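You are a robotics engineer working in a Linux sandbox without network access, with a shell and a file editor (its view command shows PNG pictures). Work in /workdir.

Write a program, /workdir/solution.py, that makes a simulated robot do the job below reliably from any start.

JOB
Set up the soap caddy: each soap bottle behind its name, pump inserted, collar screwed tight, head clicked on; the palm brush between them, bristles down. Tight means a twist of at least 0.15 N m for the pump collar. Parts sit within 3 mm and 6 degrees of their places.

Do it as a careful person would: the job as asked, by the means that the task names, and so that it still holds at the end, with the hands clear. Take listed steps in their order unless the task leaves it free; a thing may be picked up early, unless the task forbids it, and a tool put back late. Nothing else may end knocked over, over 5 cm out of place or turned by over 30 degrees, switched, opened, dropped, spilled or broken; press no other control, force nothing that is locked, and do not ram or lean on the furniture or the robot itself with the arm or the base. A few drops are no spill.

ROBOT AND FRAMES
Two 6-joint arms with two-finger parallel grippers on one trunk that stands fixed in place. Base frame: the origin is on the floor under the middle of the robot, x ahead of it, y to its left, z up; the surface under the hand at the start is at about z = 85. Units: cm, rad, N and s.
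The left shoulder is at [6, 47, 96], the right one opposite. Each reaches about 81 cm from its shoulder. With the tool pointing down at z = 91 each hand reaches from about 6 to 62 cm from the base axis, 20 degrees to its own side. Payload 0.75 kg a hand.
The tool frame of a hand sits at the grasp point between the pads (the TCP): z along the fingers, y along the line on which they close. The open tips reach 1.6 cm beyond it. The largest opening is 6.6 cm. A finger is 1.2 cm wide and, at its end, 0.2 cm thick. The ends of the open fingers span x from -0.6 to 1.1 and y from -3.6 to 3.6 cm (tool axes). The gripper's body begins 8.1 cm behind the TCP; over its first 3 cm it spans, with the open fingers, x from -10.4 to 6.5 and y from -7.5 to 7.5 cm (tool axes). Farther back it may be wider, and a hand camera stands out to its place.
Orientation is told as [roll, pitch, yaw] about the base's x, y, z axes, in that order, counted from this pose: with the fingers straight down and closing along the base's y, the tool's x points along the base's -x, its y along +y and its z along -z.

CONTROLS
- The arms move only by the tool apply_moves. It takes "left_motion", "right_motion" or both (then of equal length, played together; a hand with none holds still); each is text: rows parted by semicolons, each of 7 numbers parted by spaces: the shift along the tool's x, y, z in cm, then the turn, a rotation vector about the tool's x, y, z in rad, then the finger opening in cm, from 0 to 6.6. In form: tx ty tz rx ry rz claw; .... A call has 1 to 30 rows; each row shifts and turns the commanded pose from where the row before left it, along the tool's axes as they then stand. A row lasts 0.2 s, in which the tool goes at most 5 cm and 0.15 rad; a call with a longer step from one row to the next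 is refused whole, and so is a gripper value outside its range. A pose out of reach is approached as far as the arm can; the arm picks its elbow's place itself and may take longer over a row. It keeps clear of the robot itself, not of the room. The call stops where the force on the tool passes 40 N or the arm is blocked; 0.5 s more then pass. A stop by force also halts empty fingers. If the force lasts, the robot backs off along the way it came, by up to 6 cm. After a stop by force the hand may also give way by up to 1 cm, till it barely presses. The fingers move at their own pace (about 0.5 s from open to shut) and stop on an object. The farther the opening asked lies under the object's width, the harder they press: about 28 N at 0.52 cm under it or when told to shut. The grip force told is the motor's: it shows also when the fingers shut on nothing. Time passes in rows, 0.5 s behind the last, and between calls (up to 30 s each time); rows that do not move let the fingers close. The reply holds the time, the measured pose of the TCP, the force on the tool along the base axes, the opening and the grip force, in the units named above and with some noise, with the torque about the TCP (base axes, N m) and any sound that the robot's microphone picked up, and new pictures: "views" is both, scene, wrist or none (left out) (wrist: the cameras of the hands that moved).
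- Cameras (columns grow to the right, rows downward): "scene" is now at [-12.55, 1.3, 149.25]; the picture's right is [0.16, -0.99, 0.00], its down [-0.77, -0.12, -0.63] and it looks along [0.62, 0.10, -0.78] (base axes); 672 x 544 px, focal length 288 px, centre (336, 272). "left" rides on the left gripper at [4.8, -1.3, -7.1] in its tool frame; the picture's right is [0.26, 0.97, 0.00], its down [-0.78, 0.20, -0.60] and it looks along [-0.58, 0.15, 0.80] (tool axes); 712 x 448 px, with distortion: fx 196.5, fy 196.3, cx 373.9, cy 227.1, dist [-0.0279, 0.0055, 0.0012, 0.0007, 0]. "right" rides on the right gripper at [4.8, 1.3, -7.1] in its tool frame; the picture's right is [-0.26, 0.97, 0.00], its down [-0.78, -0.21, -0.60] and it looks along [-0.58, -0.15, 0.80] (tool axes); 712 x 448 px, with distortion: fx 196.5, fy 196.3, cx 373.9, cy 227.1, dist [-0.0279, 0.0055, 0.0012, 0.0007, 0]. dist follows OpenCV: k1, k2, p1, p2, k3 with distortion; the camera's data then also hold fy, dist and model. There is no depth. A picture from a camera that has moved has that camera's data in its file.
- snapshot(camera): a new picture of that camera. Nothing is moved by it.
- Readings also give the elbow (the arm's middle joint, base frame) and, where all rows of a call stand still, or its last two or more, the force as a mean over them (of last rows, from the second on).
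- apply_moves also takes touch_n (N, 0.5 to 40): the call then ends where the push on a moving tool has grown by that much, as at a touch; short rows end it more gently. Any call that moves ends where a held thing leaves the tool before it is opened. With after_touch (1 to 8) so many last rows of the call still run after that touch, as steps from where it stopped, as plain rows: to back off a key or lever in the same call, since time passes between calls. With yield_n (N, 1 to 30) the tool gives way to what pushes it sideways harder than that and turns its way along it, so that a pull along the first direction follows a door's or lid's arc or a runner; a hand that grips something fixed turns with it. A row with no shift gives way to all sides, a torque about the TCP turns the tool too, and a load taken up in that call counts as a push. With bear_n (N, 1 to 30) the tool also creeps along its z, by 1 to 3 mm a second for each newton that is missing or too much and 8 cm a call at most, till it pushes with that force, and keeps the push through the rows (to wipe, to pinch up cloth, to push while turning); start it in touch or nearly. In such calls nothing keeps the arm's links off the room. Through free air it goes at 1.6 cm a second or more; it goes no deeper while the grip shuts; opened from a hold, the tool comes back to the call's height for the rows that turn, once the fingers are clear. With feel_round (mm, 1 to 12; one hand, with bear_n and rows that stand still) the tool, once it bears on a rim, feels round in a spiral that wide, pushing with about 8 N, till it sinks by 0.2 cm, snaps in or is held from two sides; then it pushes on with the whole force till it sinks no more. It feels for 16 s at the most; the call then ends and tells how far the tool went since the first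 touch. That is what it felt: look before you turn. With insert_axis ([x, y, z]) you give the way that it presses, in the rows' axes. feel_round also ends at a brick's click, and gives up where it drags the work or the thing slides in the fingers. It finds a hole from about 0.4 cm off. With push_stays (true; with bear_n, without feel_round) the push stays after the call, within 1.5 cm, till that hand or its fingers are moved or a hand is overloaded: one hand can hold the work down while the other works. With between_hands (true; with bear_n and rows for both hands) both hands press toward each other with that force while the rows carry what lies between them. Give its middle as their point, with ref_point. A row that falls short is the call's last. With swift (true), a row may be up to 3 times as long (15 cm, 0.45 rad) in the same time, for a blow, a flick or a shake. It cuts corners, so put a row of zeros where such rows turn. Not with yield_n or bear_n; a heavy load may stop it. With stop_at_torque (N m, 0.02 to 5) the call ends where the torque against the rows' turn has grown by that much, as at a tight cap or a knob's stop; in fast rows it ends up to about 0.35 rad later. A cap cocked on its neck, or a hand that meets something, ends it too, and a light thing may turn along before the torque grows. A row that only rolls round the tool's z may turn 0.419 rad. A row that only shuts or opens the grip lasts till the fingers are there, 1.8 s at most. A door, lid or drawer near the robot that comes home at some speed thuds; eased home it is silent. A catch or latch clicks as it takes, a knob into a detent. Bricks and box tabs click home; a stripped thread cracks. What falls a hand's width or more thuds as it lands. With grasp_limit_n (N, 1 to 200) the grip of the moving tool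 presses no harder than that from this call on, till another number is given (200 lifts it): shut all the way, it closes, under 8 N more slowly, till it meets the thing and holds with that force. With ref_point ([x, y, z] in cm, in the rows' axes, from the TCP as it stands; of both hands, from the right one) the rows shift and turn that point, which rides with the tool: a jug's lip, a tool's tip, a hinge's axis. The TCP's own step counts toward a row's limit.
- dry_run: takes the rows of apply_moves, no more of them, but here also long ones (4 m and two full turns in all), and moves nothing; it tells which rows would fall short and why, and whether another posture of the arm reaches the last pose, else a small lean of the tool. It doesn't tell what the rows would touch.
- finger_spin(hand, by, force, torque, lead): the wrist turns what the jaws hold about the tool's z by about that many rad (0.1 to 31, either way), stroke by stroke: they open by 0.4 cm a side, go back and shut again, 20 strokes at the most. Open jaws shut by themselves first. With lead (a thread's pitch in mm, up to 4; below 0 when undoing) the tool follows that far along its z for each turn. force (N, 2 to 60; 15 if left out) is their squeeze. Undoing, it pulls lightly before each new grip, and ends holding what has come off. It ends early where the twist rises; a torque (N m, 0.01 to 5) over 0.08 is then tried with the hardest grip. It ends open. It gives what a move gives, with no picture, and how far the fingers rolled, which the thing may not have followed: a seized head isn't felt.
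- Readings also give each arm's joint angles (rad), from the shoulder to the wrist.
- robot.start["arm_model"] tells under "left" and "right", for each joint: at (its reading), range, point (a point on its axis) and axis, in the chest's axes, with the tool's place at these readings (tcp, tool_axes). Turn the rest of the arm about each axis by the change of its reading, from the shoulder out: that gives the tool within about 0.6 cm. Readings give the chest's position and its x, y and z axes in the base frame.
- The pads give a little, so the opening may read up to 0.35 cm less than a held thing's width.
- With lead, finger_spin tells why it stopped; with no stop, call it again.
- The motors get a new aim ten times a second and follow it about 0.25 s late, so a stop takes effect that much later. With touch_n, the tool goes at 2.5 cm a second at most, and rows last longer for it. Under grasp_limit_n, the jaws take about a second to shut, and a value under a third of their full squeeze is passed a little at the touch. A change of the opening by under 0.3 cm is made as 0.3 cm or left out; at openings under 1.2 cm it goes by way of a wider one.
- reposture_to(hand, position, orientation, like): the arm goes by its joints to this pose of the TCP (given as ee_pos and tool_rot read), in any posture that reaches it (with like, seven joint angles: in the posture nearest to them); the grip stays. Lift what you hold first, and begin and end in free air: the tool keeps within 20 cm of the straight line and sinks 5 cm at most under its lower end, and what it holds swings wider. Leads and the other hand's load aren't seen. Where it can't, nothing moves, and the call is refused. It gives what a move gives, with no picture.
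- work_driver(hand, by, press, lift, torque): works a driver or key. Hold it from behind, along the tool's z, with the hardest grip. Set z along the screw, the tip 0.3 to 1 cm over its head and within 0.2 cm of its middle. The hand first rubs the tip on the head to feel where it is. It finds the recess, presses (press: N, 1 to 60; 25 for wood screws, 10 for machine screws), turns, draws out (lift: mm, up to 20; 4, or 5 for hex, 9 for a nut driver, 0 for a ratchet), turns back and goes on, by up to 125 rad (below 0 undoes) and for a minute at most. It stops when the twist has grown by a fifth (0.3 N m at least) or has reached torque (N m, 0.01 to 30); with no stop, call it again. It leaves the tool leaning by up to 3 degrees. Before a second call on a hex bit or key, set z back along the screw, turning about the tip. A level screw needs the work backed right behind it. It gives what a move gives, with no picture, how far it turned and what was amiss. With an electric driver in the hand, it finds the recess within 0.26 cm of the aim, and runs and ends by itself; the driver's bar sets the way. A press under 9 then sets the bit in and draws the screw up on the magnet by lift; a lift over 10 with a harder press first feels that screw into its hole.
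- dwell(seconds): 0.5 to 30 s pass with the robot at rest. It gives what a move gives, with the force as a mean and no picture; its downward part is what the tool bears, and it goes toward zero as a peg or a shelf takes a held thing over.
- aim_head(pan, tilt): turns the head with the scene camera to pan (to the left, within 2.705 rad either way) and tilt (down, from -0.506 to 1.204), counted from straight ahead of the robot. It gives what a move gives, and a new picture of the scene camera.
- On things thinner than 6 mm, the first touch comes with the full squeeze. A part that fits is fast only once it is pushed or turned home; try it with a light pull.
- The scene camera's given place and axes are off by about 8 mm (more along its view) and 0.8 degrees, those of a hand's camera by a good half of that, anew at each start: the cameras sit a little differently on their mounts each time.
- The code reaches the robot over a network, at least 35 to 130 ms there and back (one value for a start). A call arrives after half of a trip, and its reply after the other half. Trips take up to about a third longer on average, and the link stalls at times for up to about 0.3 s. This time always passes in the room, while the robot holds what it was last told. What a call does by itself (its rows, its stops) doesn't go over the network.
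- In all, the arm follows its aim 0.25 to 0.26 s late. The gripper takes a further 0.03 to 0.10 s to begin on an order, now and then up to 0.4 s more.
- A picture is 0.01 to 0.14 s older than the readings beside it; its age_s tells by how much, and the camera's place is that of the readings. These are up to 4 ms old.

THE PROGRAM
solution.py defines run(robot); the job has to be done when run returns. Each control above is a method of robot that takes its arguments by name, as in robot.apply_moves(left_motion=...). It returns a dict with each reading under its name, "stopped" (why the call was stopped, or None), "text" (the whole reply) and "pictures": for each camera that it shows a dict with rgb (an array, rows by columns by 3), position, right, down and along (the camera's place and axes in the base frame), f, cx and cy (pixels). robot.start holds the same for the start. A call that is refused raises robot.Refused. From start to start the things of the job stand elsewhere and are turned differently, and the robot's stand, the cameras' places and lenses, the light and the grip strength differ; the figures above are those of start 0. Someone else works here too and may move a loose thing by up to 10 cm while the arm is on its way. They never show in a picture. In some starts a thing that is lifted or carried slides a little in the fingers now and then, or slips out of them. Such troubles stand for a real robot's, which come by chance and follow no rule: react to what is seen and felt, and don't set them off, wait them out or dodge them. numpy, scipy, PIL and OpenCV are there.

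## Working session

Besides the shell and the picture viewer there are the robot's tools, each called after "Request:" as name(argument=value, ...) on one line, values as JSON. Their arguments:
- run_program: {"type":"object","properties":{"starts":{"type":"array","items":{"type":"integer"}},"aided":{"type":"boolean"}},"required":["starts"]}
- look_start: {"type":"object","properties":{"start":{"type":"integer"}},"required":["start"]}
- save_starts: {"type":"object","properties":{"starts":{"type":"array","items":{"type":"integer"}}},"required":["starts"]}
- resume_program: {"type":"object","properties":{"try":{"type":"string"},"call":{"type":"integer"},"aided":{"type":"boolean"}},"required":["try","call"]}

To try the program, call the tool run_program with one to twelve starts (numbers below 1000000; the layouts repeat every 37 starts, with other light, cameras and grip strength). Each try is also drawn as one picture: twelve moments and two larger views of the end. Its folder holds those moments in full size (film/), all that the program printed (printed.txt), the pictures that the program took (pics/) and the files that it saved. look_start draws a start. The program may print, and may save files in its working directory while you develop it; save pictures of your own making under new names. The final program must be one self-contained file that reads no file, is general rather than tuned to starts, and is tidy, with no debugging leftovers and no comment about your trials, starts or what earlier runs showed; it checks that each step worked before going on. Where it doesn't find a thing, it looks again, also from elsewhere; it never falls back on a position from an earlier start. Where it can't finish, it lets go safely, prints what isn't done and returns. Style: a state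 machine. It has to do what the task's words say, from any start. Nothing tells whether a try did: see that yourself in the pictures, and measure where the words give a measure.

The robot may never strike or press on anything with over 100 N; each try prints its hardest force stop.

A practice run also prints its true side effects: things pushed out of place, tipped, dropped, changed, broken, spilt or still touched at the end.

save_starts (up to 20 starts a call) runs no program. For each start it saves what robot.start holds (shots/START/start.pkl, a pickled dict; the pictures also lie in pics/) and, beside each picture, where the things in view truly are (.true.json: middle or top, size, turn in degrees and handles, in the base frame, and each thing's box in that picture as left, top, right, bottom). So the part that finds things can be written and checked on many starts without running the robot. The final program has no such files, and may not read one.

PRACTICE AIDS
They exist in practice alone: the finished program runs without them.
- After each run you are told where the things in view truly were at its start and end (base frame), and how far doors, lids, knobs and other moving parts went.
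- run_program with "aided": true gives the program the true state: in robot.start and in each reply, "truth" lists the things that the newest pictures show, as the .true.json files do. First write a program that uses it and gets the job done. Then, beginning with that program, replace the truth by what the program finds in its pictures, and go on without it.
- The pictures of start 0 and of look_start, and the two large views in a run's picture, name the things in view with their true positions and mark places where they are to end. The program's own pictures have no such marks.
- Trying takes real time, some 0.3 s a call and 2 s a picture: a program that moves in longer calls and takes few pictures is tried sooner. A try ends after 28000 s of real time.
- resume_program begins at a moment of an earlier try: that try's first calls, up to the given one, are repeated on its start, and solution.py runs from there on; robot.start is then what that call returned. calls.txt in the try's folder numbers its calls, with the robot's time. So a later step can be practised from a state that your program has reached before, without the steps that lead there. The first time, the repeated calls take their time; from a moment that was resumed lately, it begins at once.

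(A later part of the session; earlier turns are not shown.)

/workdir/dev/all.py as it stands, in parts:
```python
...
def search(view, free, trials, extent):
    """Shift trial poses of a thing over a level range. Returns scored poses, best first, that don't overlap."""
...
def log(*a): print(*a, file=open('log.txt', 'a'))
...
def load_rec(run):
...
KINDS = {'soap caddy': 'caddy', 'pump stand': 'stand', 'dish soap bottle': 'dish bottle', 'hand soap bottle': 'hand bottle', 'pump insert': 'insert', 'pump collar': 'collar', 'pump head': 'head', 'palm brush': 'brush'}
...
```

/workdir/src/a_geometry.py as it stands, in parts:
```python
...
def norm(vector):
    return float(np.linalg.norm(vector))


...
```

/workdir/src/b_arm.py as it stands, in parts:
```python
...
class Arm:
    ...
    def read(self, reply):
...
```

Request:
run_program(starts=[1,2,4,9,11,16], aided=true)

```text
start 1: the program ran to its end; ended at 414 s after 222 calls; force stops 0; side effects: none; picture: runs/026_start1/film.png
truly, at the start (base frame, cm): soap caddy middle [43.2, 7.5, 86.5], turned -87.0 degrees; dish soap bottle middle [32.6, 29.3, 90.8], turned -65.0 degrees; pump insert middle [43.7, -14.6, 91.9], turned -74.0 degrees; hand soap bottle middle [42.7, 28.0, 90.8], turned 165.0 degrees; pump insert middle [45.2, -20.0, 91.9], turned -74.0 degrees; palm brush middle [31.7, -11.2, 88.7], turned -87.0 degrees; pump collar middle [34.9, 12.5, 85.9], turned 97.0 degrees; pump head middle [31.8, 7.5, 86.1], turned -93.0 degrees; pump collar middle [32.7, 17.9, 85.9], turned -94.0 degrees; pump head middle [31.8, 1.6, 86.1], turned -60.0 degrees; pump stand middle [44.4, -17.3, 89.7], turned -74.0 degrees; scrubbing brush middle [60.7, 28.1, 89.2], turned -20.0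 degrees
truly, at the end (base frame, cm): soap caddy middle [43.2, 7.5, 86.5], turned -87.0 degrees; dish soap bottle middle [39.7, 16.4, 93.8], turned -79.0 degrees; pump insert middle [49.4, -3.9, 86.0], turned 20.0 degrees; hand soap bottle middle [46.1, 11.6, 93.8], turned 108.0 degrees; pump insert middle [45.1, -20.0, 91.9], turned -64.0 degrees; palm brush middle [31.3, -5.9, 87.2], turned -46.0 degrees; pump collar middle [43.6, 8.1, 87.5], turned -121.0 degrees; pump head middle [32.2, 7.2, 86.1], turned -96.0 degrees; pump collar middle [51.3, 8.8, 86.7], turned 92.0 degrees; pump head middle [36.7, 2.6, 85.9], turned 168.0 degrees; pump stand middle [44.4, -17.4, 89.7], turned -75.0 degrees; sink stopper middle [59.0, 40.0, 86.9], turned -90.0 degrees; scrubbing brush middle [60.7, 28.1, 89.2], turned -20.0 degrees
truly, parts that move: rice cooker heat dial turns from 210 (shut) to 0 (open) degrees: 210 at the start, 210 to 210 on the way, 210 at the end; right store cupboard door turns from 0 (shut) to 108 (open) degrees: 0 at the start, 0 to 0 on the way, 0 at the end; left store cupboard door turns from 0 (shut) to 108 (open) degrees: 0 at the start, 0 to 0 on the way, 0 at the end

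start 2: the program ran to its end; ended at 412 s after 211 calls; force stops 0; side effects: sc head0 on the floor; sc collar1 on the floor; picture: runs/026_start2/film.png
truly, at the start (base frame, cm): soap caddy middle [44.8, -3.3, 86.5], turned -83.0 degrees; dish soap bottle middle [46.9, 31.8, 90.8], turned -47.0 degrees; pump insert middle [34.4, -23.8, 91.9], turned -100.0 degrees; hand soap bottle middle [42.9, 17.6, 90.8], turned -85.0 degrees; pump insert middle [33.5, -29.3, 91.9], turned -100.0 degrees; palm brush middle [50.4, -25.5, 88.7], turned 11.0 degrees; pump collar middle [34.3, 4.7, 85.9], turned 156.0 degrees; pump head middle [30.9, -8.0, 86.1], turned -176.0 degrees; pump collar middle [35.7, 17.6, 85.9], turned 26.0 degrees; pump head middle [31.1, -13.9, 86.1], turned -78.0 degrees; pump stand middle [34.0, -26.5, 89.7], turned -100.0 degrees; scrubbing brush middle [60.7, 18.1, 89.2], turned -20.0 degrees; dish cloth middle [66.2, -8.2, 85.3], its own corners [[52.5, 4.0, 85.5], [53.8, -20.9, 85.3], [78.8, -19.9, 85.5], [77.7, 5.0, 85.4]], 100% lying open; sink stopper middle [59.0, 30.0, 86.9], turned -90.0 degrees
truly, at the end (base frame, cm): soap caddy middle [44.8, -3.3, 86.5], turned -83.0 degrees; dish soap bottle middle [45.3, 12.9, 87.6], turned -41.0 degrees; pump insert middle [39.2, -9.5, 86.0], turned 171.0 degrees; hand soap bottle middle [49.2, 32.2, 87.6], turned -134.0 degrees; pump insert middle [33.5, -29.5, 91.9], turned -111.0 degrees; palm brush middle [48.1, -10.2, 91.7], turned 32.0 degrees; pump collar middle [34.3, -3.3, 85.9], turned 151.0 degrees; pump collar middle [25.1, -10.0, 1.7], turned -93.0 degrees; pump head middle [35.6, -9.3, 86.1], turned -52.0 degrees; pump stand middle [33.9, -26.7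, 89.7], turned -99.0 degrees; sink stopper middle [59.0, 30.0, 86.9], turned -90.0 degrees
truly, parts that move: rice cooker heat dial turns from 210 (shut) to 0 (open) degrees: 210 at the start, 210 to 210 on the way, 210 at the end; right store cupboard door turns from 0 (shut) to 108 (open) degrees: 0 at the start, 0 to 0 on the way, 0 at the end; left store cupboard door turns from 0 (shut) to 108 (open) degrees: 0 at the start, 0 to 0 on the way, 0 at the end

start 4: the program ran to its end; ended at 388 s after 213 calls; force stops 0; side effects: none; picture: runs/026_start4/film.png
truly, at the start (base frame, cm): soap caddy middle [46.3, -4.2, 86.5], turned -98.0 degrees; dish soap bottle middle [34.8, 18.0, 90.8], turned 76.0 degrees; pump insert middle [45.6, -24.3, 91.9], turned -102.0 degrees; hand soap bottle middle [46.3, 12.8, 90.8], turned 97.0 degrees; pump insert middle [44.4, -29.8, 91.9], turned -102.0 degrees; palm brush middle [35.2, -37.7, 88.7], turned -173.0 degrees; pump collar middle [31.3, -0.8, 85.9], turned -72.0 degrees; pump head middle [36.4, -6.8, 86.1], turned -89.0 degrees; pump collar middle [34.5, 11.1, 85.9], turned -100.0 degrees; pump head middle [33.9, -14.2, 86.1], turned 110.0 degrees; pump stand middle [45.0, -27.1, 89.7], turned -102.0 degrees; scrubbing brush middle [60.7, 18.1, 89.2], turned -20.0 degrees
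truly, at the end (base frame, cm): soap caddy middle [46.3, -4.2, 86.5], turned -98.0 degrees; dish soap bottle middle [22.1, -2.7, 7.1], turned 37.0 degrees; pump insert middle [33.4, -5.4, 86.0], turned -25.0 degrees; hand soap bottle middle [60.2, 8.6, 87.6], turned 25.0 degrees; pump insert middle [55.1, -13.0, 86.3], turned 109.0 degrees; palm brush middle [31.4, -24.4, 87.1], turned 8.0 degrees; pump collar middle [35.3, 2.0, 85.9], turned -63.0 degrees; pump head middle [35.4, 7.2, 86.1], turned 36.0 degrees; pump collar middle [51.7, -5.3, 85.9], turned -2.0 degrees; pump head middle [36.8, -10.9, 86.1], turned 114.0 degrees; pump stand middle [44.9, -27.1, 89.7], turned -102.0 degrees; sink stopper middle [59.0, 30.0, 86.9], turned -90.0 degrees
truly, parts that move: rice cooker heat dial turns from 210 (shut) to 0 (open) degrees: 210 at the start, 210 to 210 on the way, 210 at the end; left store cupboard door turns from 0 (shut) to 108 (open) degrees: 0 at the start, 0 to 0 on the way, 0 at the end; right store cupboard door turns from 0 (shut) to 108 (open) degrees: 0 at the start, 0 to 0 on the way, 0 at the end

start 9: the program ran to its end; ended at 400 s after 217 calls; force stops 0; side effects: none; picture: runs/026_start9/film.png
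truly, at the start (base frame, cm): soap caddy middle [49.2, -3.5, 86.5], turned -88.0 degrees; dish soap bottle middle [46.7, 32.7, 90.8], turned -103.0 degrees; pump insert middle [51.7, -19.6, 91.9], turned -72.0 degrees; hand soap bottle middle [43.7, 15.6, 90.8], turned 154.0 degrees; pump insert middle [53.5, -24.9, 91.9], turned -72.0 degrees; palm brush middle [37.8, -30.7, 88.7], turned 130.0 degrees; pump collar middle [40.8, 1.3, 85.9], turned -101.0 degrees; pump head middle [37.4, -4.6, 86.1], turned -66.0 degrees; pump collar middle [36.1, 8.0, 85.9], turned -125.0 degrees; pump head middle [40.0, -16.3, 86.1], turned -161.0 degrees; pump stand middle [52.6, -22.3, 89.7], turned -72.0 degrees; scrubbing brush middle [65.7, 18.1, 89.2], turned -20.0 degrees
truly, at the end (base frame, cm): soap caddy middle [49.2, -3.5, 86.5], turned -88.0 degrees; dish soap bottle middle [59.3, 25.5, 88.0], turned -101.0 degrees; pump insert middle [57.2, -9.3, 87.3], turned -79.0 degrees; hand soap bottle middle [55.9, 16.8, 87.6], turned -133.0 degrees; pump insert middle [43.1, -3.1, 87.4], turned -99.0 degrees; palm brush middle [48.9, -23.4, 87.2], turned 93.0 degrees; pump collar middle [49.8, -3.0, 87.6], turned -57.0 degrees; pump head middle [47.7, -4.9, 87.6], turned -40.0 degrees; pump collar middle [68.1, -3.4, 87.2], turned -66.0 degrees; pump head middle [38.2, -12.2, 86.1], turned -165.0 degrees; pump stand middle [52.6, -22.2, 89.7], turned -71.0 degrees
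truly, parts that move: rice cooker heat dial turns from 210 (shut) to 0 (open) degrees: 210 at the start, 210 to 210 on the way, 210 at the end; left store cupboard door turns from 0 (shut) to 108 (open) degrees: 0 at the start, 0 to 0 on the way, 0 at the end; right store cupboard door turns from 0 (shut) to 108 (open) degrees: 0 at the start, 0 to 0 on the way, 0 at the end

start 11: the program ran to its end; ended at 390 s after 208 calls; force stops 0; side effects: none; picture: runs/026_start11/film.png
truly, at the start (base frame, cm): soap caddy middle [44.3, -1.3, 86.5], turned -92.0 degrees; dish soap bottle middle [40.3, 31.8, 90.8], turned 50.0 degrees; pump insert middle [46.5, -21.5, 91.9], turned -68.0 degrees; hand soap bottle middle [46.2, 15.9, 90.8], turned -69.0 degrees; pump insert middle [48.5, -26.7, 91.9], turned -68.0 degrees; palm brush middle [33.0, -19.5, 88.7], turned 24.0 degrees; pump collar middle [32.8, 7.6, 85.9], turned -87.0 degrees; pump head middle [34.4, -3.6, 86.1], turned -100.0 degrees; pump collar middle [35.7, 17.7, 85.9], turned 137.0 degrees; pump head middle [32.2, -11.2, 86.1], turned -68.0 degrees; pump stand middle [47.5, -24.1, 89.7], turned -68.0 degrees; scrubbing brush middle [60.7, 23.1, 89.2], turned -20.0 degrees
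truly, at the end (base frame, cm): soap caddy middle [44.3, -1.3, 86.5], turned -92.0 degrees; dish soap bottle middle [43.7, 25.2, 87.6], turned 21.0 degrees; pump insert middle [57.5, -9.4, 86.4], turned -180.0 degrees; hand soap bottle middle [56.0, -4.5, 88.0], turned 138.0 degrees; pump insert middle [35.5, -1.8, 86.9], turned 116.0 degrees; palm brush middle [33.4, -19.9, 88.7], turned 23.0 degrees; pump collar middle [38.3, 5.5, 85.9], turned -120.0 degrees; pump head middle [33.3, -7.0, 85.9], turned 121.0 degrees; pump collar middle [34.9, 16.2, 86.7], turned 23.0 degrees; pump head middle [40.5, -4.2, 89.1], turned -41.0 degrees; pump stand middle [47.3, -24.4, 89.7], turned -67.0 degrees; sink stopper middle [59.0, 35.0, 86.9], turned -90.0 degrees; scrubbing brush middle [60.7, 23.1, 89.2], turned -20.0 degrees
truly, parts that move: rice cooker heat dial turns from 210 (shut) to 0 (open) degrees: 210 at the start, 210 to 210 on the way, 210 at the end; right store cupboard door turns from 0 (shut) to 108 (open) degrees: 0 at the start, 0 to 0 on the way, 0 at the end; left store cupboard door turns from 0 (shut) to 108 (open) degrees: 0 at the start, 0 to 0 on the way, 0 at the end

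start 16: the program ran to its end; ended at 390 s after 202 calls; force stops 0; side effects: none; picture: runs/026_start16/film.png
truly, at the start (base frame, cm): soap caddy middle [50.7, 4.3, 86.5], turned -104.0 degrees; dish soap bottle middle [40.5, 43.9, 90.8], turned 73.0 degrees; pump insert middle [56.9, -16.3, 91.9], turned -115.0 degrees; hand soap bottle middle [50.4, 21.7, 90.8], turned -98.0 degrees; pump insert middle [54.5, -21.4, 91.9], turned -115.0 degrees; palm brush middle [45.2, -14.6, 88.7], turned -10.0 degrees; pump collar middle [37.6, 16.2, 85.9], turned 154.0 degrees; pump head middle [36.9, 4.3, 86.1], turned -65.0 degrees; pump collar middle [42.1, 28.3, 85.9], turned 61.0 degrees; pump head middle [40.2, -4.5, 86.1], turned -88.0 degrees; pump stand middle [55.7, -18.9, 89.7], turned -115.0 degrees; scrubbing brush middle [65.7, 28.1, 89.2], turned -20.0 degrees; sink stopper middle [64.0, 40.0, 86.9], turned -90.0 degrees
truly, at the end (base frame, cm): soap caddy middle [50.7, 4.3, 86.5], turned -104.0 degrees; dish soap bottle middle [52.2, 40.4, 87.6], turned 140.0 degrees; pump insert middle [55.2, 0.4, 87.7], turned -50.0 degrees; hand soap bottle middle [65.2, 19.8, 87.6], turned 38.0 degrees; pump insert middle [60.9, -2.9, 86.3], turned 175.0 degrees; palm brush middle [36.0, -12.5, 87.2], turned 95.0 degrees; pump collar middle [37.4, 7.6, 86.7], turned 80.0 degrees; pump head middle [34.2, 3.3, 85.9], turned -15.0 degrees; pump collar middle [42.1, 28.3, 85.9], turned 61.0 degrees; pump head middle [37.9, -3.6, 86.1], turned 17.0 degrees; pump stand middle [55.7, -18.9, 89.7], turned -115.0 degrees; sink stopper middle [64.0, 40.0, 86.9], turned -90.0 degrees; scrubbing brush middle [65.7, 28.1, 89.2], turned -20.0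 degrees
truly, parts that move: rice cooker heat dial turns from 210 (shut) to 0 (open) degrees: 210 at the start, 210 to 210 on the way, 210 at the end; right store cupboard door turns from 0 (shut) to 108 (open) degrees: 0 at the start, 0 to 0 on the way, 0 at the end
```

```bash
cd /workdir && grep -h "DROP\|SETBACK" runs/026_*/log.txt | sed 's/DROP //' | sort -s -k1,1 | sed 's/\[[0-9]*, [0-9]*, [0-9]*\]//' | cut -c1-100
```

```text
SETBACK the right hand fell short
SETBACK stopped in row 3 (right hand): the held thing left the tool; the commanded pose is now the m
SETBACK the right hand fell short
brush  [38.2  1.4 91.9] ([31.3, -5.9, 87.2], -46.0, 92)
brush  [ 43.9 -13.1  91.7] ([36.0, -12.5, 87.2], 95.0, 92)
brush  [46.8 -6.6 90.6] ([48.1, -10.2, 91.7], 32.0, 0)
brush  [ 40.5 -31.2  99.2] ([31.4, -24.4, 87.1], 8.0, 100)
brush  [ 43.5 -20.1  93.1] ([48.9, -23.4, 87.2], 93.0, 90)
collar  [ 42.5   8.4 101.5] ([34.9, 12.5, 85.9], 97.0, 0)
collar  [ 42.6   7.9 101.1] ([43.6, 8.1, 87.5], -117.0, 90)
collar  [40.3  2.9 96.5] ([38.3, 5.5, 85.9], -120.0, 0)
collar  [37.1 13.4 88.7] ([34.9, 16.2, 86.7], 23.0, 90)
collar  [46.6  4.1 97.7] ([37.4, 7.6, 86.7], 80.0, 90)
collar  [38.5 10.8 89.5] ([37.5, 16.0, 86.7], -115.0, 90)
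collar  [ 45.6  -1.8 101.3] ([51.7, -5.3, 85.9], -2.0, 180)
collar  [38.8 -0.3 94.3] ([36.7, 1.8, 85.9], -76.0, 0)
collar  [ 49.6  -3.8 103.2] ([40.8, 1.3, 85.9], -101.0, 0)
collar  [ 49.6  -3.8 103.2] ([49.8, -3.1, 87.5], -52.0, 90)
dish bottle  [41.6 13.5 90.9] ([40.5, 17.3, 93.8], -71.0, 0)
dish bottle  [40.7 31.3 98.2] ([43.7, 25.2, 87.6], 21.0, 90)
dish bottle  [45.4 30.5 98.9] ([52.2, 40.4, 87.6], 140.0, 90)
dish bottle  [50.5 14.7 95.4] ([45.3, 12.9, 87.6], -41.0, 90)
dish bottle  [39.1  9.9 92.5] ([22.1, -2.7, 7.1], 37.0, 90)
dish bottle  [52.  21.4 90.1] ([59.2, 25.4, 88.0], -101.0, 85)
hand bottle  [44.1 13.9 91.5] ([46.1, 11.6, 93.8], 108.0, 0)
hand bottle  [44.4 -1.8 90. ] ([56.0, -4.5, 88.0], 138.0, 90)
hand bottle  [50.5 19.  92.8] ([65.2, 19.8, 87.6], 38.0, 90)
hand bottle  [45.7  8.4 92.8] ([49.2, 32.2, 87.6], -134.0, 90)
hand bottle  [47.4  7.  92.6] ([60.2, 8.6, 87.6], 25.0, 90)
hand bottle  [48.1  6.6 93.1] ([55.9, 16.8, 87.6], -133.0, 90)
head  [38.5  4.8 95.6] ([36.7, 2.6, 85.9], 168.0, 90)
head  [35.1  7.4 91.1] ([32.2, 7.2, 86.1], -96.0, 0)
head  [42.7 -2.9 99.7] ([40.8, -3.9, 89.1], -44.0, 0)
head  [39.7 -2.5 94.3] ([40.8, -3.9, 89.1], -44.0, 0)
head  [41.1  4.1 91.3] ([34.2, 3.3, 85.9], -15.0, 90)
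head  [45.9 -0.1 94.8] ([37.9, -3.6, 86.1], 17.0, 180)
head  [32.6 -8.1 89.1] ([31.1, -13.9, 86.1], -78.0, 0)
head  [41.2 -6.1 97.3] ([35.6, -9.3, 86.1], -52.0, 180)
head  [43.6 -4.4 96.5] ([33.9, -14.2, 86.1], 110.0, 0)
head  [39.1 -9.5 93.2] ([36.8, -10.9, 86.1], 114.0, 0)
head  [ 49.6  -3.8 103.3] ([47.8, -4.6, 87.5], -48.0, 17)
head  [ 42.5 -13.7  89.5] ([38.2, -12.2, 86.1], -165.0, 0)
insert  [ 44.9 -18.4 100.6] ([45.1, -20.0, 91.9], -64.0, 0)
insert  [44.6 -9.2 97.8] ([49.4, -3.9, 86.0], 20.0, 84)
insert  [ 47.4 -14.6  98.4] ([57.5, -9.5, 86.4], 180.0, 85)
insert  [ 54.5  -8.5 101.1] ([56.9, -16.3, 91.9], -115.0, 0)
insert  [50.4  4.4 99.5] ([55.2, 0.4, 87.7], -50.0, 107)
insert  [ 35.7 -27.1 102.5] ([33.5, -29.5, 91.9], -111.0, 0)
insert  [ 44.3  -7.5 100.7] ([39.2, -9.5, 86.0], 171.0, 84)
insert  [ 48.9 -17.7 102.8] ([45.5, -24.3, 91.9], -102.0, 0)
insert  [51.  -6.7 99.9] ([43.1, -3.1, 87.4], -99.0, 109)
insert  [51.5 -8.8 98.8] ([57.2, -9.3, 87.3], -79.0, 103)
```

```bash
cd /workdir/dev && cat > u15.py <<'E'
from off import *
import re
n=0
for d in sorted(glob.glob('/workdir/runs/02[1246]_start*')):
    L=open(d+'/log.txt').read().split('\n'); prev=None
    for l in L:
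        if ' grip ' in l: prev=None
        m=re.search(r'\[(\d+)\] hold (\S+) (\S+) ([a-z ]+):(\S+),(\S+),(\S+)( y\S+)?( t\S+)? tilt (\S+)',l)
        if m:
            cur=(float(m[2]),float(m[3])); t=float(m[9][2:]) if m[9] else 0
            if prev is None: n+=1
            if (prev and (prev[1]!=cur[1] or abs(prev[0]-cur[0])>.04)) or abs(t-float(m[10]))>3.5 or (abs(float(m[7]))>4 and t<8): print(d[-11:],l)
            prev=cur
print(n)
E
python3 u15.py | cut -c1-120
```

```text
022_start12   [359] hold 3.28 0.98 collar:-1.6,-3.0,-0.0 tilt 1.6
/022_start2   [134] hold 3.33 0.84 collar:3.3,-1.3,1.0 tilt 0.5
/022_start3   [594] hold 2.28 0.84 head:10.0,-4.1,1.9 y-1 t3 tilt 4.0
/022_start6   [161] hold 3.3 0.75 collar:6.1,-0.1,-0.8 tilt 7.9
/022_start6   [163] hold 3.3 0.75 collar:5.4,-0.6,-0.3 tilt 7.7
024_start10   [300] hold 3.32 0.73 collar:-3.5,3.7,0.4 tilt 15.8
024_start10   [302] hold 3.32 0.73 collar:-4.1,3.2,-0.7 tilt 15.4
024_start10   [304] hold 3.32 0.73 collar:-4.2,4.0,0.0 tilt 15.2
024_start10   [315] hold 3.32 0.73 collar:-4.1,4.2,4.8 t15 tilt 0.2
024_start10   [331] hold 3.32 0.73 collar:-4.2,3.9,5.2 t15 tilt 0.3
024_start10   [345] hold 3.32 0.73 collar:-3.9,4.5,4.8 t15 tilt 0.4
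024_start10   [355] hold 3.32 0.73 collar:-4.3,4.4,5.0 t15 tilt 0.2
024_start10   [368] hold 3.32 0.72 collar:-3.3,4.2,-1.4 t15 tilt 8.2
024_start14   [72] hold 5.03 0.73 dish bottle:0.1,4.4,1.3 t2 tilt 1.8
024_start14   [105] hold 0.95 0.93 insert:2.0,4.0,0.2 tilt 0.6
/024_start2   [136] hold 3.33 0.85 collar:4.8,-3.3,-0.6 tilt 1.6
/024_start2   [481] hold 2.3 0.56 head:3.8,-3.1,0.7 y-0 t2 tilt 1.4
/024_start6   [745] hold 2.3 0.64 head:8.2,-3.4,0.5 y3 t5 tilt 1.6
/024_start7   [508] hold 2.29 0.68 head:2.1,2.3,0.3 y1 t6 tilt 0.2
/024_start7   [516] hold 2.29 0.68 head:2.6,2.5,0.1 y1 t6 tilt 0.2
/024_start7   [526] hold 2.29 0.68 head:2.7,2.0,-0.0 y1 t6 tilt 0.3
/024_start8   [136] hold 3.32 0.55 collar:-0.8,3.9,2.2 tilt 2.0
/024_start9   [245] hold 4.78 0.84 hand bottle:5.7,-4.3,12.0 t15 tilt 18.1
/024_start9   [247] hold 4.81 0.84 hand bottle:5.8,-4.0,4.5 t3 tilt 0.7
/024_start9   [255] hold 4.78 0.8 hand bottle:5.0,-3.1,3.3 tilt 2.8
/024_start9   [573] hold 3.15 0.34 brush:8.6,-2.9,2.1 tilt 9.4
/024_start9   [581] hold 3.15 0.38 brush:2.7,-2.0,5.0 t12 tilt 11.7
105
```

```bash
cd /workdir && awk -F'[][]' '($2>=236 && $2<=268) || ($2>=566)' runs/024_start9/log.txt | grep -v "stock\|CHOOSE\|PLAN" | grep -v "fit.*caddy" | cut -c1-130; echo; awk -F'[][]' '($2>=500)' runs/024_start7/log.txt | grep -v "stock\|CHOOSE\|PLAN\|   fit" | cut -c1-150
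```

```text
  [237] grip left 0 4.94
  [238]    fit 0.65 1 hand bottle:4.4,-2.5,0.2
[239] CARRY seat the hand bottle t=438.9 cpu=26
[240] RECOVER seat the hand bottle t=441.5 cpu=26
[240] SURVEY seat the hand bottle t=441.5 cpu=26
[241] CARRY seat the hand bottle t=None cpu=26
  [243]    fit 0.63 1 hand bottle:4.9,-3.2,10.2 t17
  [243] hold 4.94 0.65 hand bottle:4.8,-3.2,10.2 t17 tilt 17.6
  [243] locate True 1 caddy:3.7,-2.5,0.2 y-0
  [245]    fit 0.32 1 hand bottle:7.2,-5.5,8.8 t15
  [245]    fit 0.84 1 hand bottle:5.7,-4.3,12.0 t15
  [245]    fit 0.84 1 hand bottle:5.7,-4.2,11.9 t15
  [245]    fit 0.83 1 hand bottle:5.9,-4.4,12.2 t15
  [245]    fit 0.58 1 hand bottle:3.9,-3.2,6.3 t15
  [245]    fit 0.44 1 hand bottle:6.3,-5.1,4.4 t15
  [245]    fit 0.41 1 hand bottle:4.6,-3.8,2.8 t15
  [245]    fit 0.47 1 hand bottle:3.9,-3.3,1.0 t15
  [245]    fit 0.35 1 hand bottle:5.1,-4.5,-2.6 t15
  [245]    fit 0.45 1 hand bottle:4.3,-3.6,1.8 t15
  [245] hold 4.78 0.84 hand bottle:5.7,-4.3,12.0 t15 tilt 18.1
  [245] locate True 2 caddy:3.2,-2.5,-0.0 y0
[245] SEAT seat the hand bottle t=449.6 cpu=27
  [247]    fit 0.73 1 hand bottle:5.9,-3.9,4.5 t3
  [247] hold 4.81 0.84 hand bottle:5.8,-4.0,4.5 t3 tilt 0.7
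  [247] refine caddy:3.2,-2.5,-0.0 y0
  [252] lower 2.11 xy [ 0.124 -0.169] F [-3.   1.8  6.3]
  [255]    fit 0.55 1 hand bottle:6.1,-4.0,3.2
  [255]    fit 0.79 1 hand bottle:5.2,-3.3,3.2
  [255]    fit 0.76 1 hand bottle:5.2,-3.3,3.2
  [255]    fit 0.8 1 hand bottle:5.0,-3.1,3.3
  [255]    fit 0.79 1 hand bottle:5.0,-3.1,3.1
  [255]    fit 0.8 1 hand bottle:5.1,-3.2,3.0
  [255]    fit 0.8 1 hand bottle:4.7,-3.0,3.0
  [255]    fit 0.48 1 hand bottle:4.5,-2.8,-6.4
  [255]    fit 0.52 1 hand bottle:4.3,-2.8,-4.2
  [255]    fit 0.48 1 hand bottle:4.6,-2.8,-9.9
  [255] hold 4.78 0.8 hand bottle:5.0,-3.1,3.3 tilt 2.8
  [255] refine caddy:3.2,-2.5,0.0 y0
  [261] lower 2.23 xy [ 0.106 -0.058] F [-2.5  1.2  6.2]
  [264]    fit 0.89 1 hand bottle:4.5,-2.9,4.0 t2
  [264] hold 4.78 0.8 hand bottle:4.5,-2.9,4.0 t2 tilt 0.1
  [264] refine caddy:3.2,-2.5,0.0 y0
  [566]    fit 0.45 1 brush:4.8,-2.4,1.0
[567] CARRY seat the brush t=950.1 cpu=43
  [569]    fit 0.47 1 brush:4.1,-2.5,8.3 t18
  [569] hold 3.15 0.45 brush:4.1,-2.5,8.3 t18 tilt 17.8
  [569] locate True 1 caddy:5.0,-1.4,-1.0 y0
  [571]    fit 0.42 1 brush:4.9,-3.0,7.6 t17
  [571] hold 3.15 0.45 brush:4.9,-3.0,7.6 t17 tilt 17.3
  [571] locate True 2 caddy:4.6,-2.3,-0.9 y0
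[571] SEAT seat the brush t=957.8 cpu=43
  [573]    fit 0.19 1 brush:4.8,-3.2,0.6
  [573]    fit 0.26 1 brush:3.4,-3.2,0.0
  [573]    fit 0.34 1 brush:8.6,-2.9,2.1
  [573]    fit 0.21 1 brush:2.5,-3.2,1.0
  [573]    fit 0.27 1 brush:3.4,-3.3,-0.1
  [573]    fit 0.27 1 brush:3.6,-3.2,-0.3
  [573]    fit 0.29 1 brush:3.3,-3.2,0.1
  [573]    fit 0.06 1 brush:4.3,-3.3,-5.3
  [573]    fit 0.12 1 brush:9.9,-3.0,-5.1
  [573]    fit 0.08 1 brush:4.5,-3.3,-5.2
  [573] hold 3.15 0.34 brush:8.6,-2.9,2.1 tilt 9.4
  [573] refine caddy:4.8,-2.5,-0.9 y0
  [578] lower 2.1 xy [ 0.273 -0.009] F [1.5 2.  7. ]
  [581]    fit 0.23 1 brush:9.3,-1.8,4.7 t12
  [581]    fit 0.29 1 brush:8.2,-1.6,4.7 t12
  [581]    fit 0.22 1 brush:12.2,-1.7,6.1 t12
  [581]    fit 0.25 1 brush:4.2,-1.9,5.1 t12
  [581]    fit 0.29 1 brush:7.6,-1.6,4.5 t12
  [581]    fit 0.22 1 brush:9.7,-1.5,4.9 t12
  [581]    fit 0.38 1 brush:2.7,-2.0,5.0 t12
  [581]    fit 0.12 1 brush:8.8,-1.5,-3.1 t12
  [581]    fit 0.09 1 brush:11.1,-1.3,-4.2 t12
  [581]    fit 0.19 1 brush:7.7,-1.7,-0.5 t12
  [581] hold 3.15 0.38 brush:2.7,-2.0,5.0 t12 tilt 11.7
  [581] refine caddy:4.8,-2.6,-0.9 y0
  [589] lower 0.05 xy [ 0.09  -0.035] F [-2.4 -1.   7.1]
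[589] LET_GO seat the brush t=980.5 cpu=44
  [591] grip right 5.0 5.04
  [593]    fit 0.69 1 brush:5.1,-2.5,0.1
  [594] inspect [0.69 0.1 ] brush:3.8,-2.6,-0.9
[594] SURVEY seat the brush t=986.4 cpu=44
[596] FINISH  t=None cpu=44
end [596] t=None cpu=44

  [500] hold 2.29 0.68 head:2.8,2.6,0.4 y1 t3 tilt 2.9
  [500] refine insert:7.5,3.1,-0.4
  [505] lower 1.31 xy [ 0.169 -0.323] F [ 0.   0.4 13. ]
  [508] hold 2.29 0.68 head:2.1,2.3,0.3 y1 t6 tilt 0.2
  [508] refine insert:7.5,3.1,-0.4
  [513] lower 1.26 xy [ 0.115 -0.347] F [-0.2  0.2 13. ]
  [516] hold 2.29 0.68 head:2.6,2.5,0.1 y1 t6 tilt 0.2
  [516] refine insert:7.5,3.1,-0.4
  [523] lower 1.28 xy [ 0.424 -0.326] F [-0.6 -0.3 13. ]
  [526] hold 2.29 0.68 head:2.7,2.0,-0.0 y1 t6 tilt 0.3
  [526] refine insert:7.5,3.1,-0.4
  [536] lower 0.52 xy [ 0.429 -0.328] F [ 0.3 -0.7 13. ]
  [537] follow left [ 44.21  12.14 102.36] yaw 40 2.29 F [-1.46  0.12  7.35] T [-0.09 -0.06  0.06] [-0.02 -0.01  0.04] 
  [538] follow left [ 43.84  12.37 101.91] yaw 40 2.29 F [-0.64 -1.95 12.31] T [-0.13  0.01  0.04] [0.02 0.   0.04] snap
  [538] press True F [-0.64 -1.95 12.31]
[538] LET_GO seat the head of the hand bottle t=915.8 cpu=37
  [540] grip left 4.2 4.18
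  [543] inspect [ 0.5  -0.17] head:8.4,3.1,-0.4 y1 t4
[543] SURVEY seat the head of the hand bottle t=921.6 cpu=37
[545] PICK seat the head of the dish bottle t=None cpu=37
  [547] locate False 1 head:?
  [549] locate False 2 head:?
[549] RECOVER seat the head of the dish bottle t=934.4 cpu=41
end [549] t=934.4 cpu=41
```

```bash
cd /workdir/dev && cat > u16.py <<'E'
from off import *
for d in sorted(glob.glob('/workdir/runs/0%s_start*'%sys.argv[1])):
    known=[]; grips=[]
    for n,name,kw,rep in load_rec(d):
        for h in ('left','right'):
            if rep.get(h+'_finger_force',0)>5: grips.append(np.array(rep[h+'_ee_pos']))
        for t in rep.get('truth') or []:
            c=np.array(t['centre'])
            if 'centre' not in t or not(t['name'] in KINDS or 'scrub' in t['name'] or 'stopper' in t['name']): continue
            same=[k for k in known if k[0]==t['name']]
            if any(norm(k[1]-c)<1.2 for k in same): continue
            first=len(same)<(2 if t['name'] in('pump collar','pump head','pump insert') else 1)
            if not first and not any(norm((g-c)[:2])<4 and abs((g-c)[2])<12 for g in grips): print(d[-11:],n,t['name'],c,t.get('tilt'),'before',[k[1] for k in same][:2])
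            known.append((t['name'],c))
E
python3 u16.py '2[124]' | cut -c1-160
```

```text
/021_start1 562 pump head [32.8  0.2 85.9] 90 before [array([31.8,  7.5, 86.1]), array([31.8,  1.6, 86.1])]
024_start10 581 palm brush [ 57.8 -29.5  88.7] 0 before [array([ 52.2, -30.1,  88.7])]
024_start10 595 palm brush [ 54.1 -24.6  88.9] 3 before [array([ 52.2, -30.1,  88.7]), array([ 57.8, -29.5,  88.7])]
024_start12 57 dish soap bottle [44.4 31.4 87.6] 90 before [array([38.3, 36.3, 90.8]), array([38.1, 36.4, 93.9])]
```

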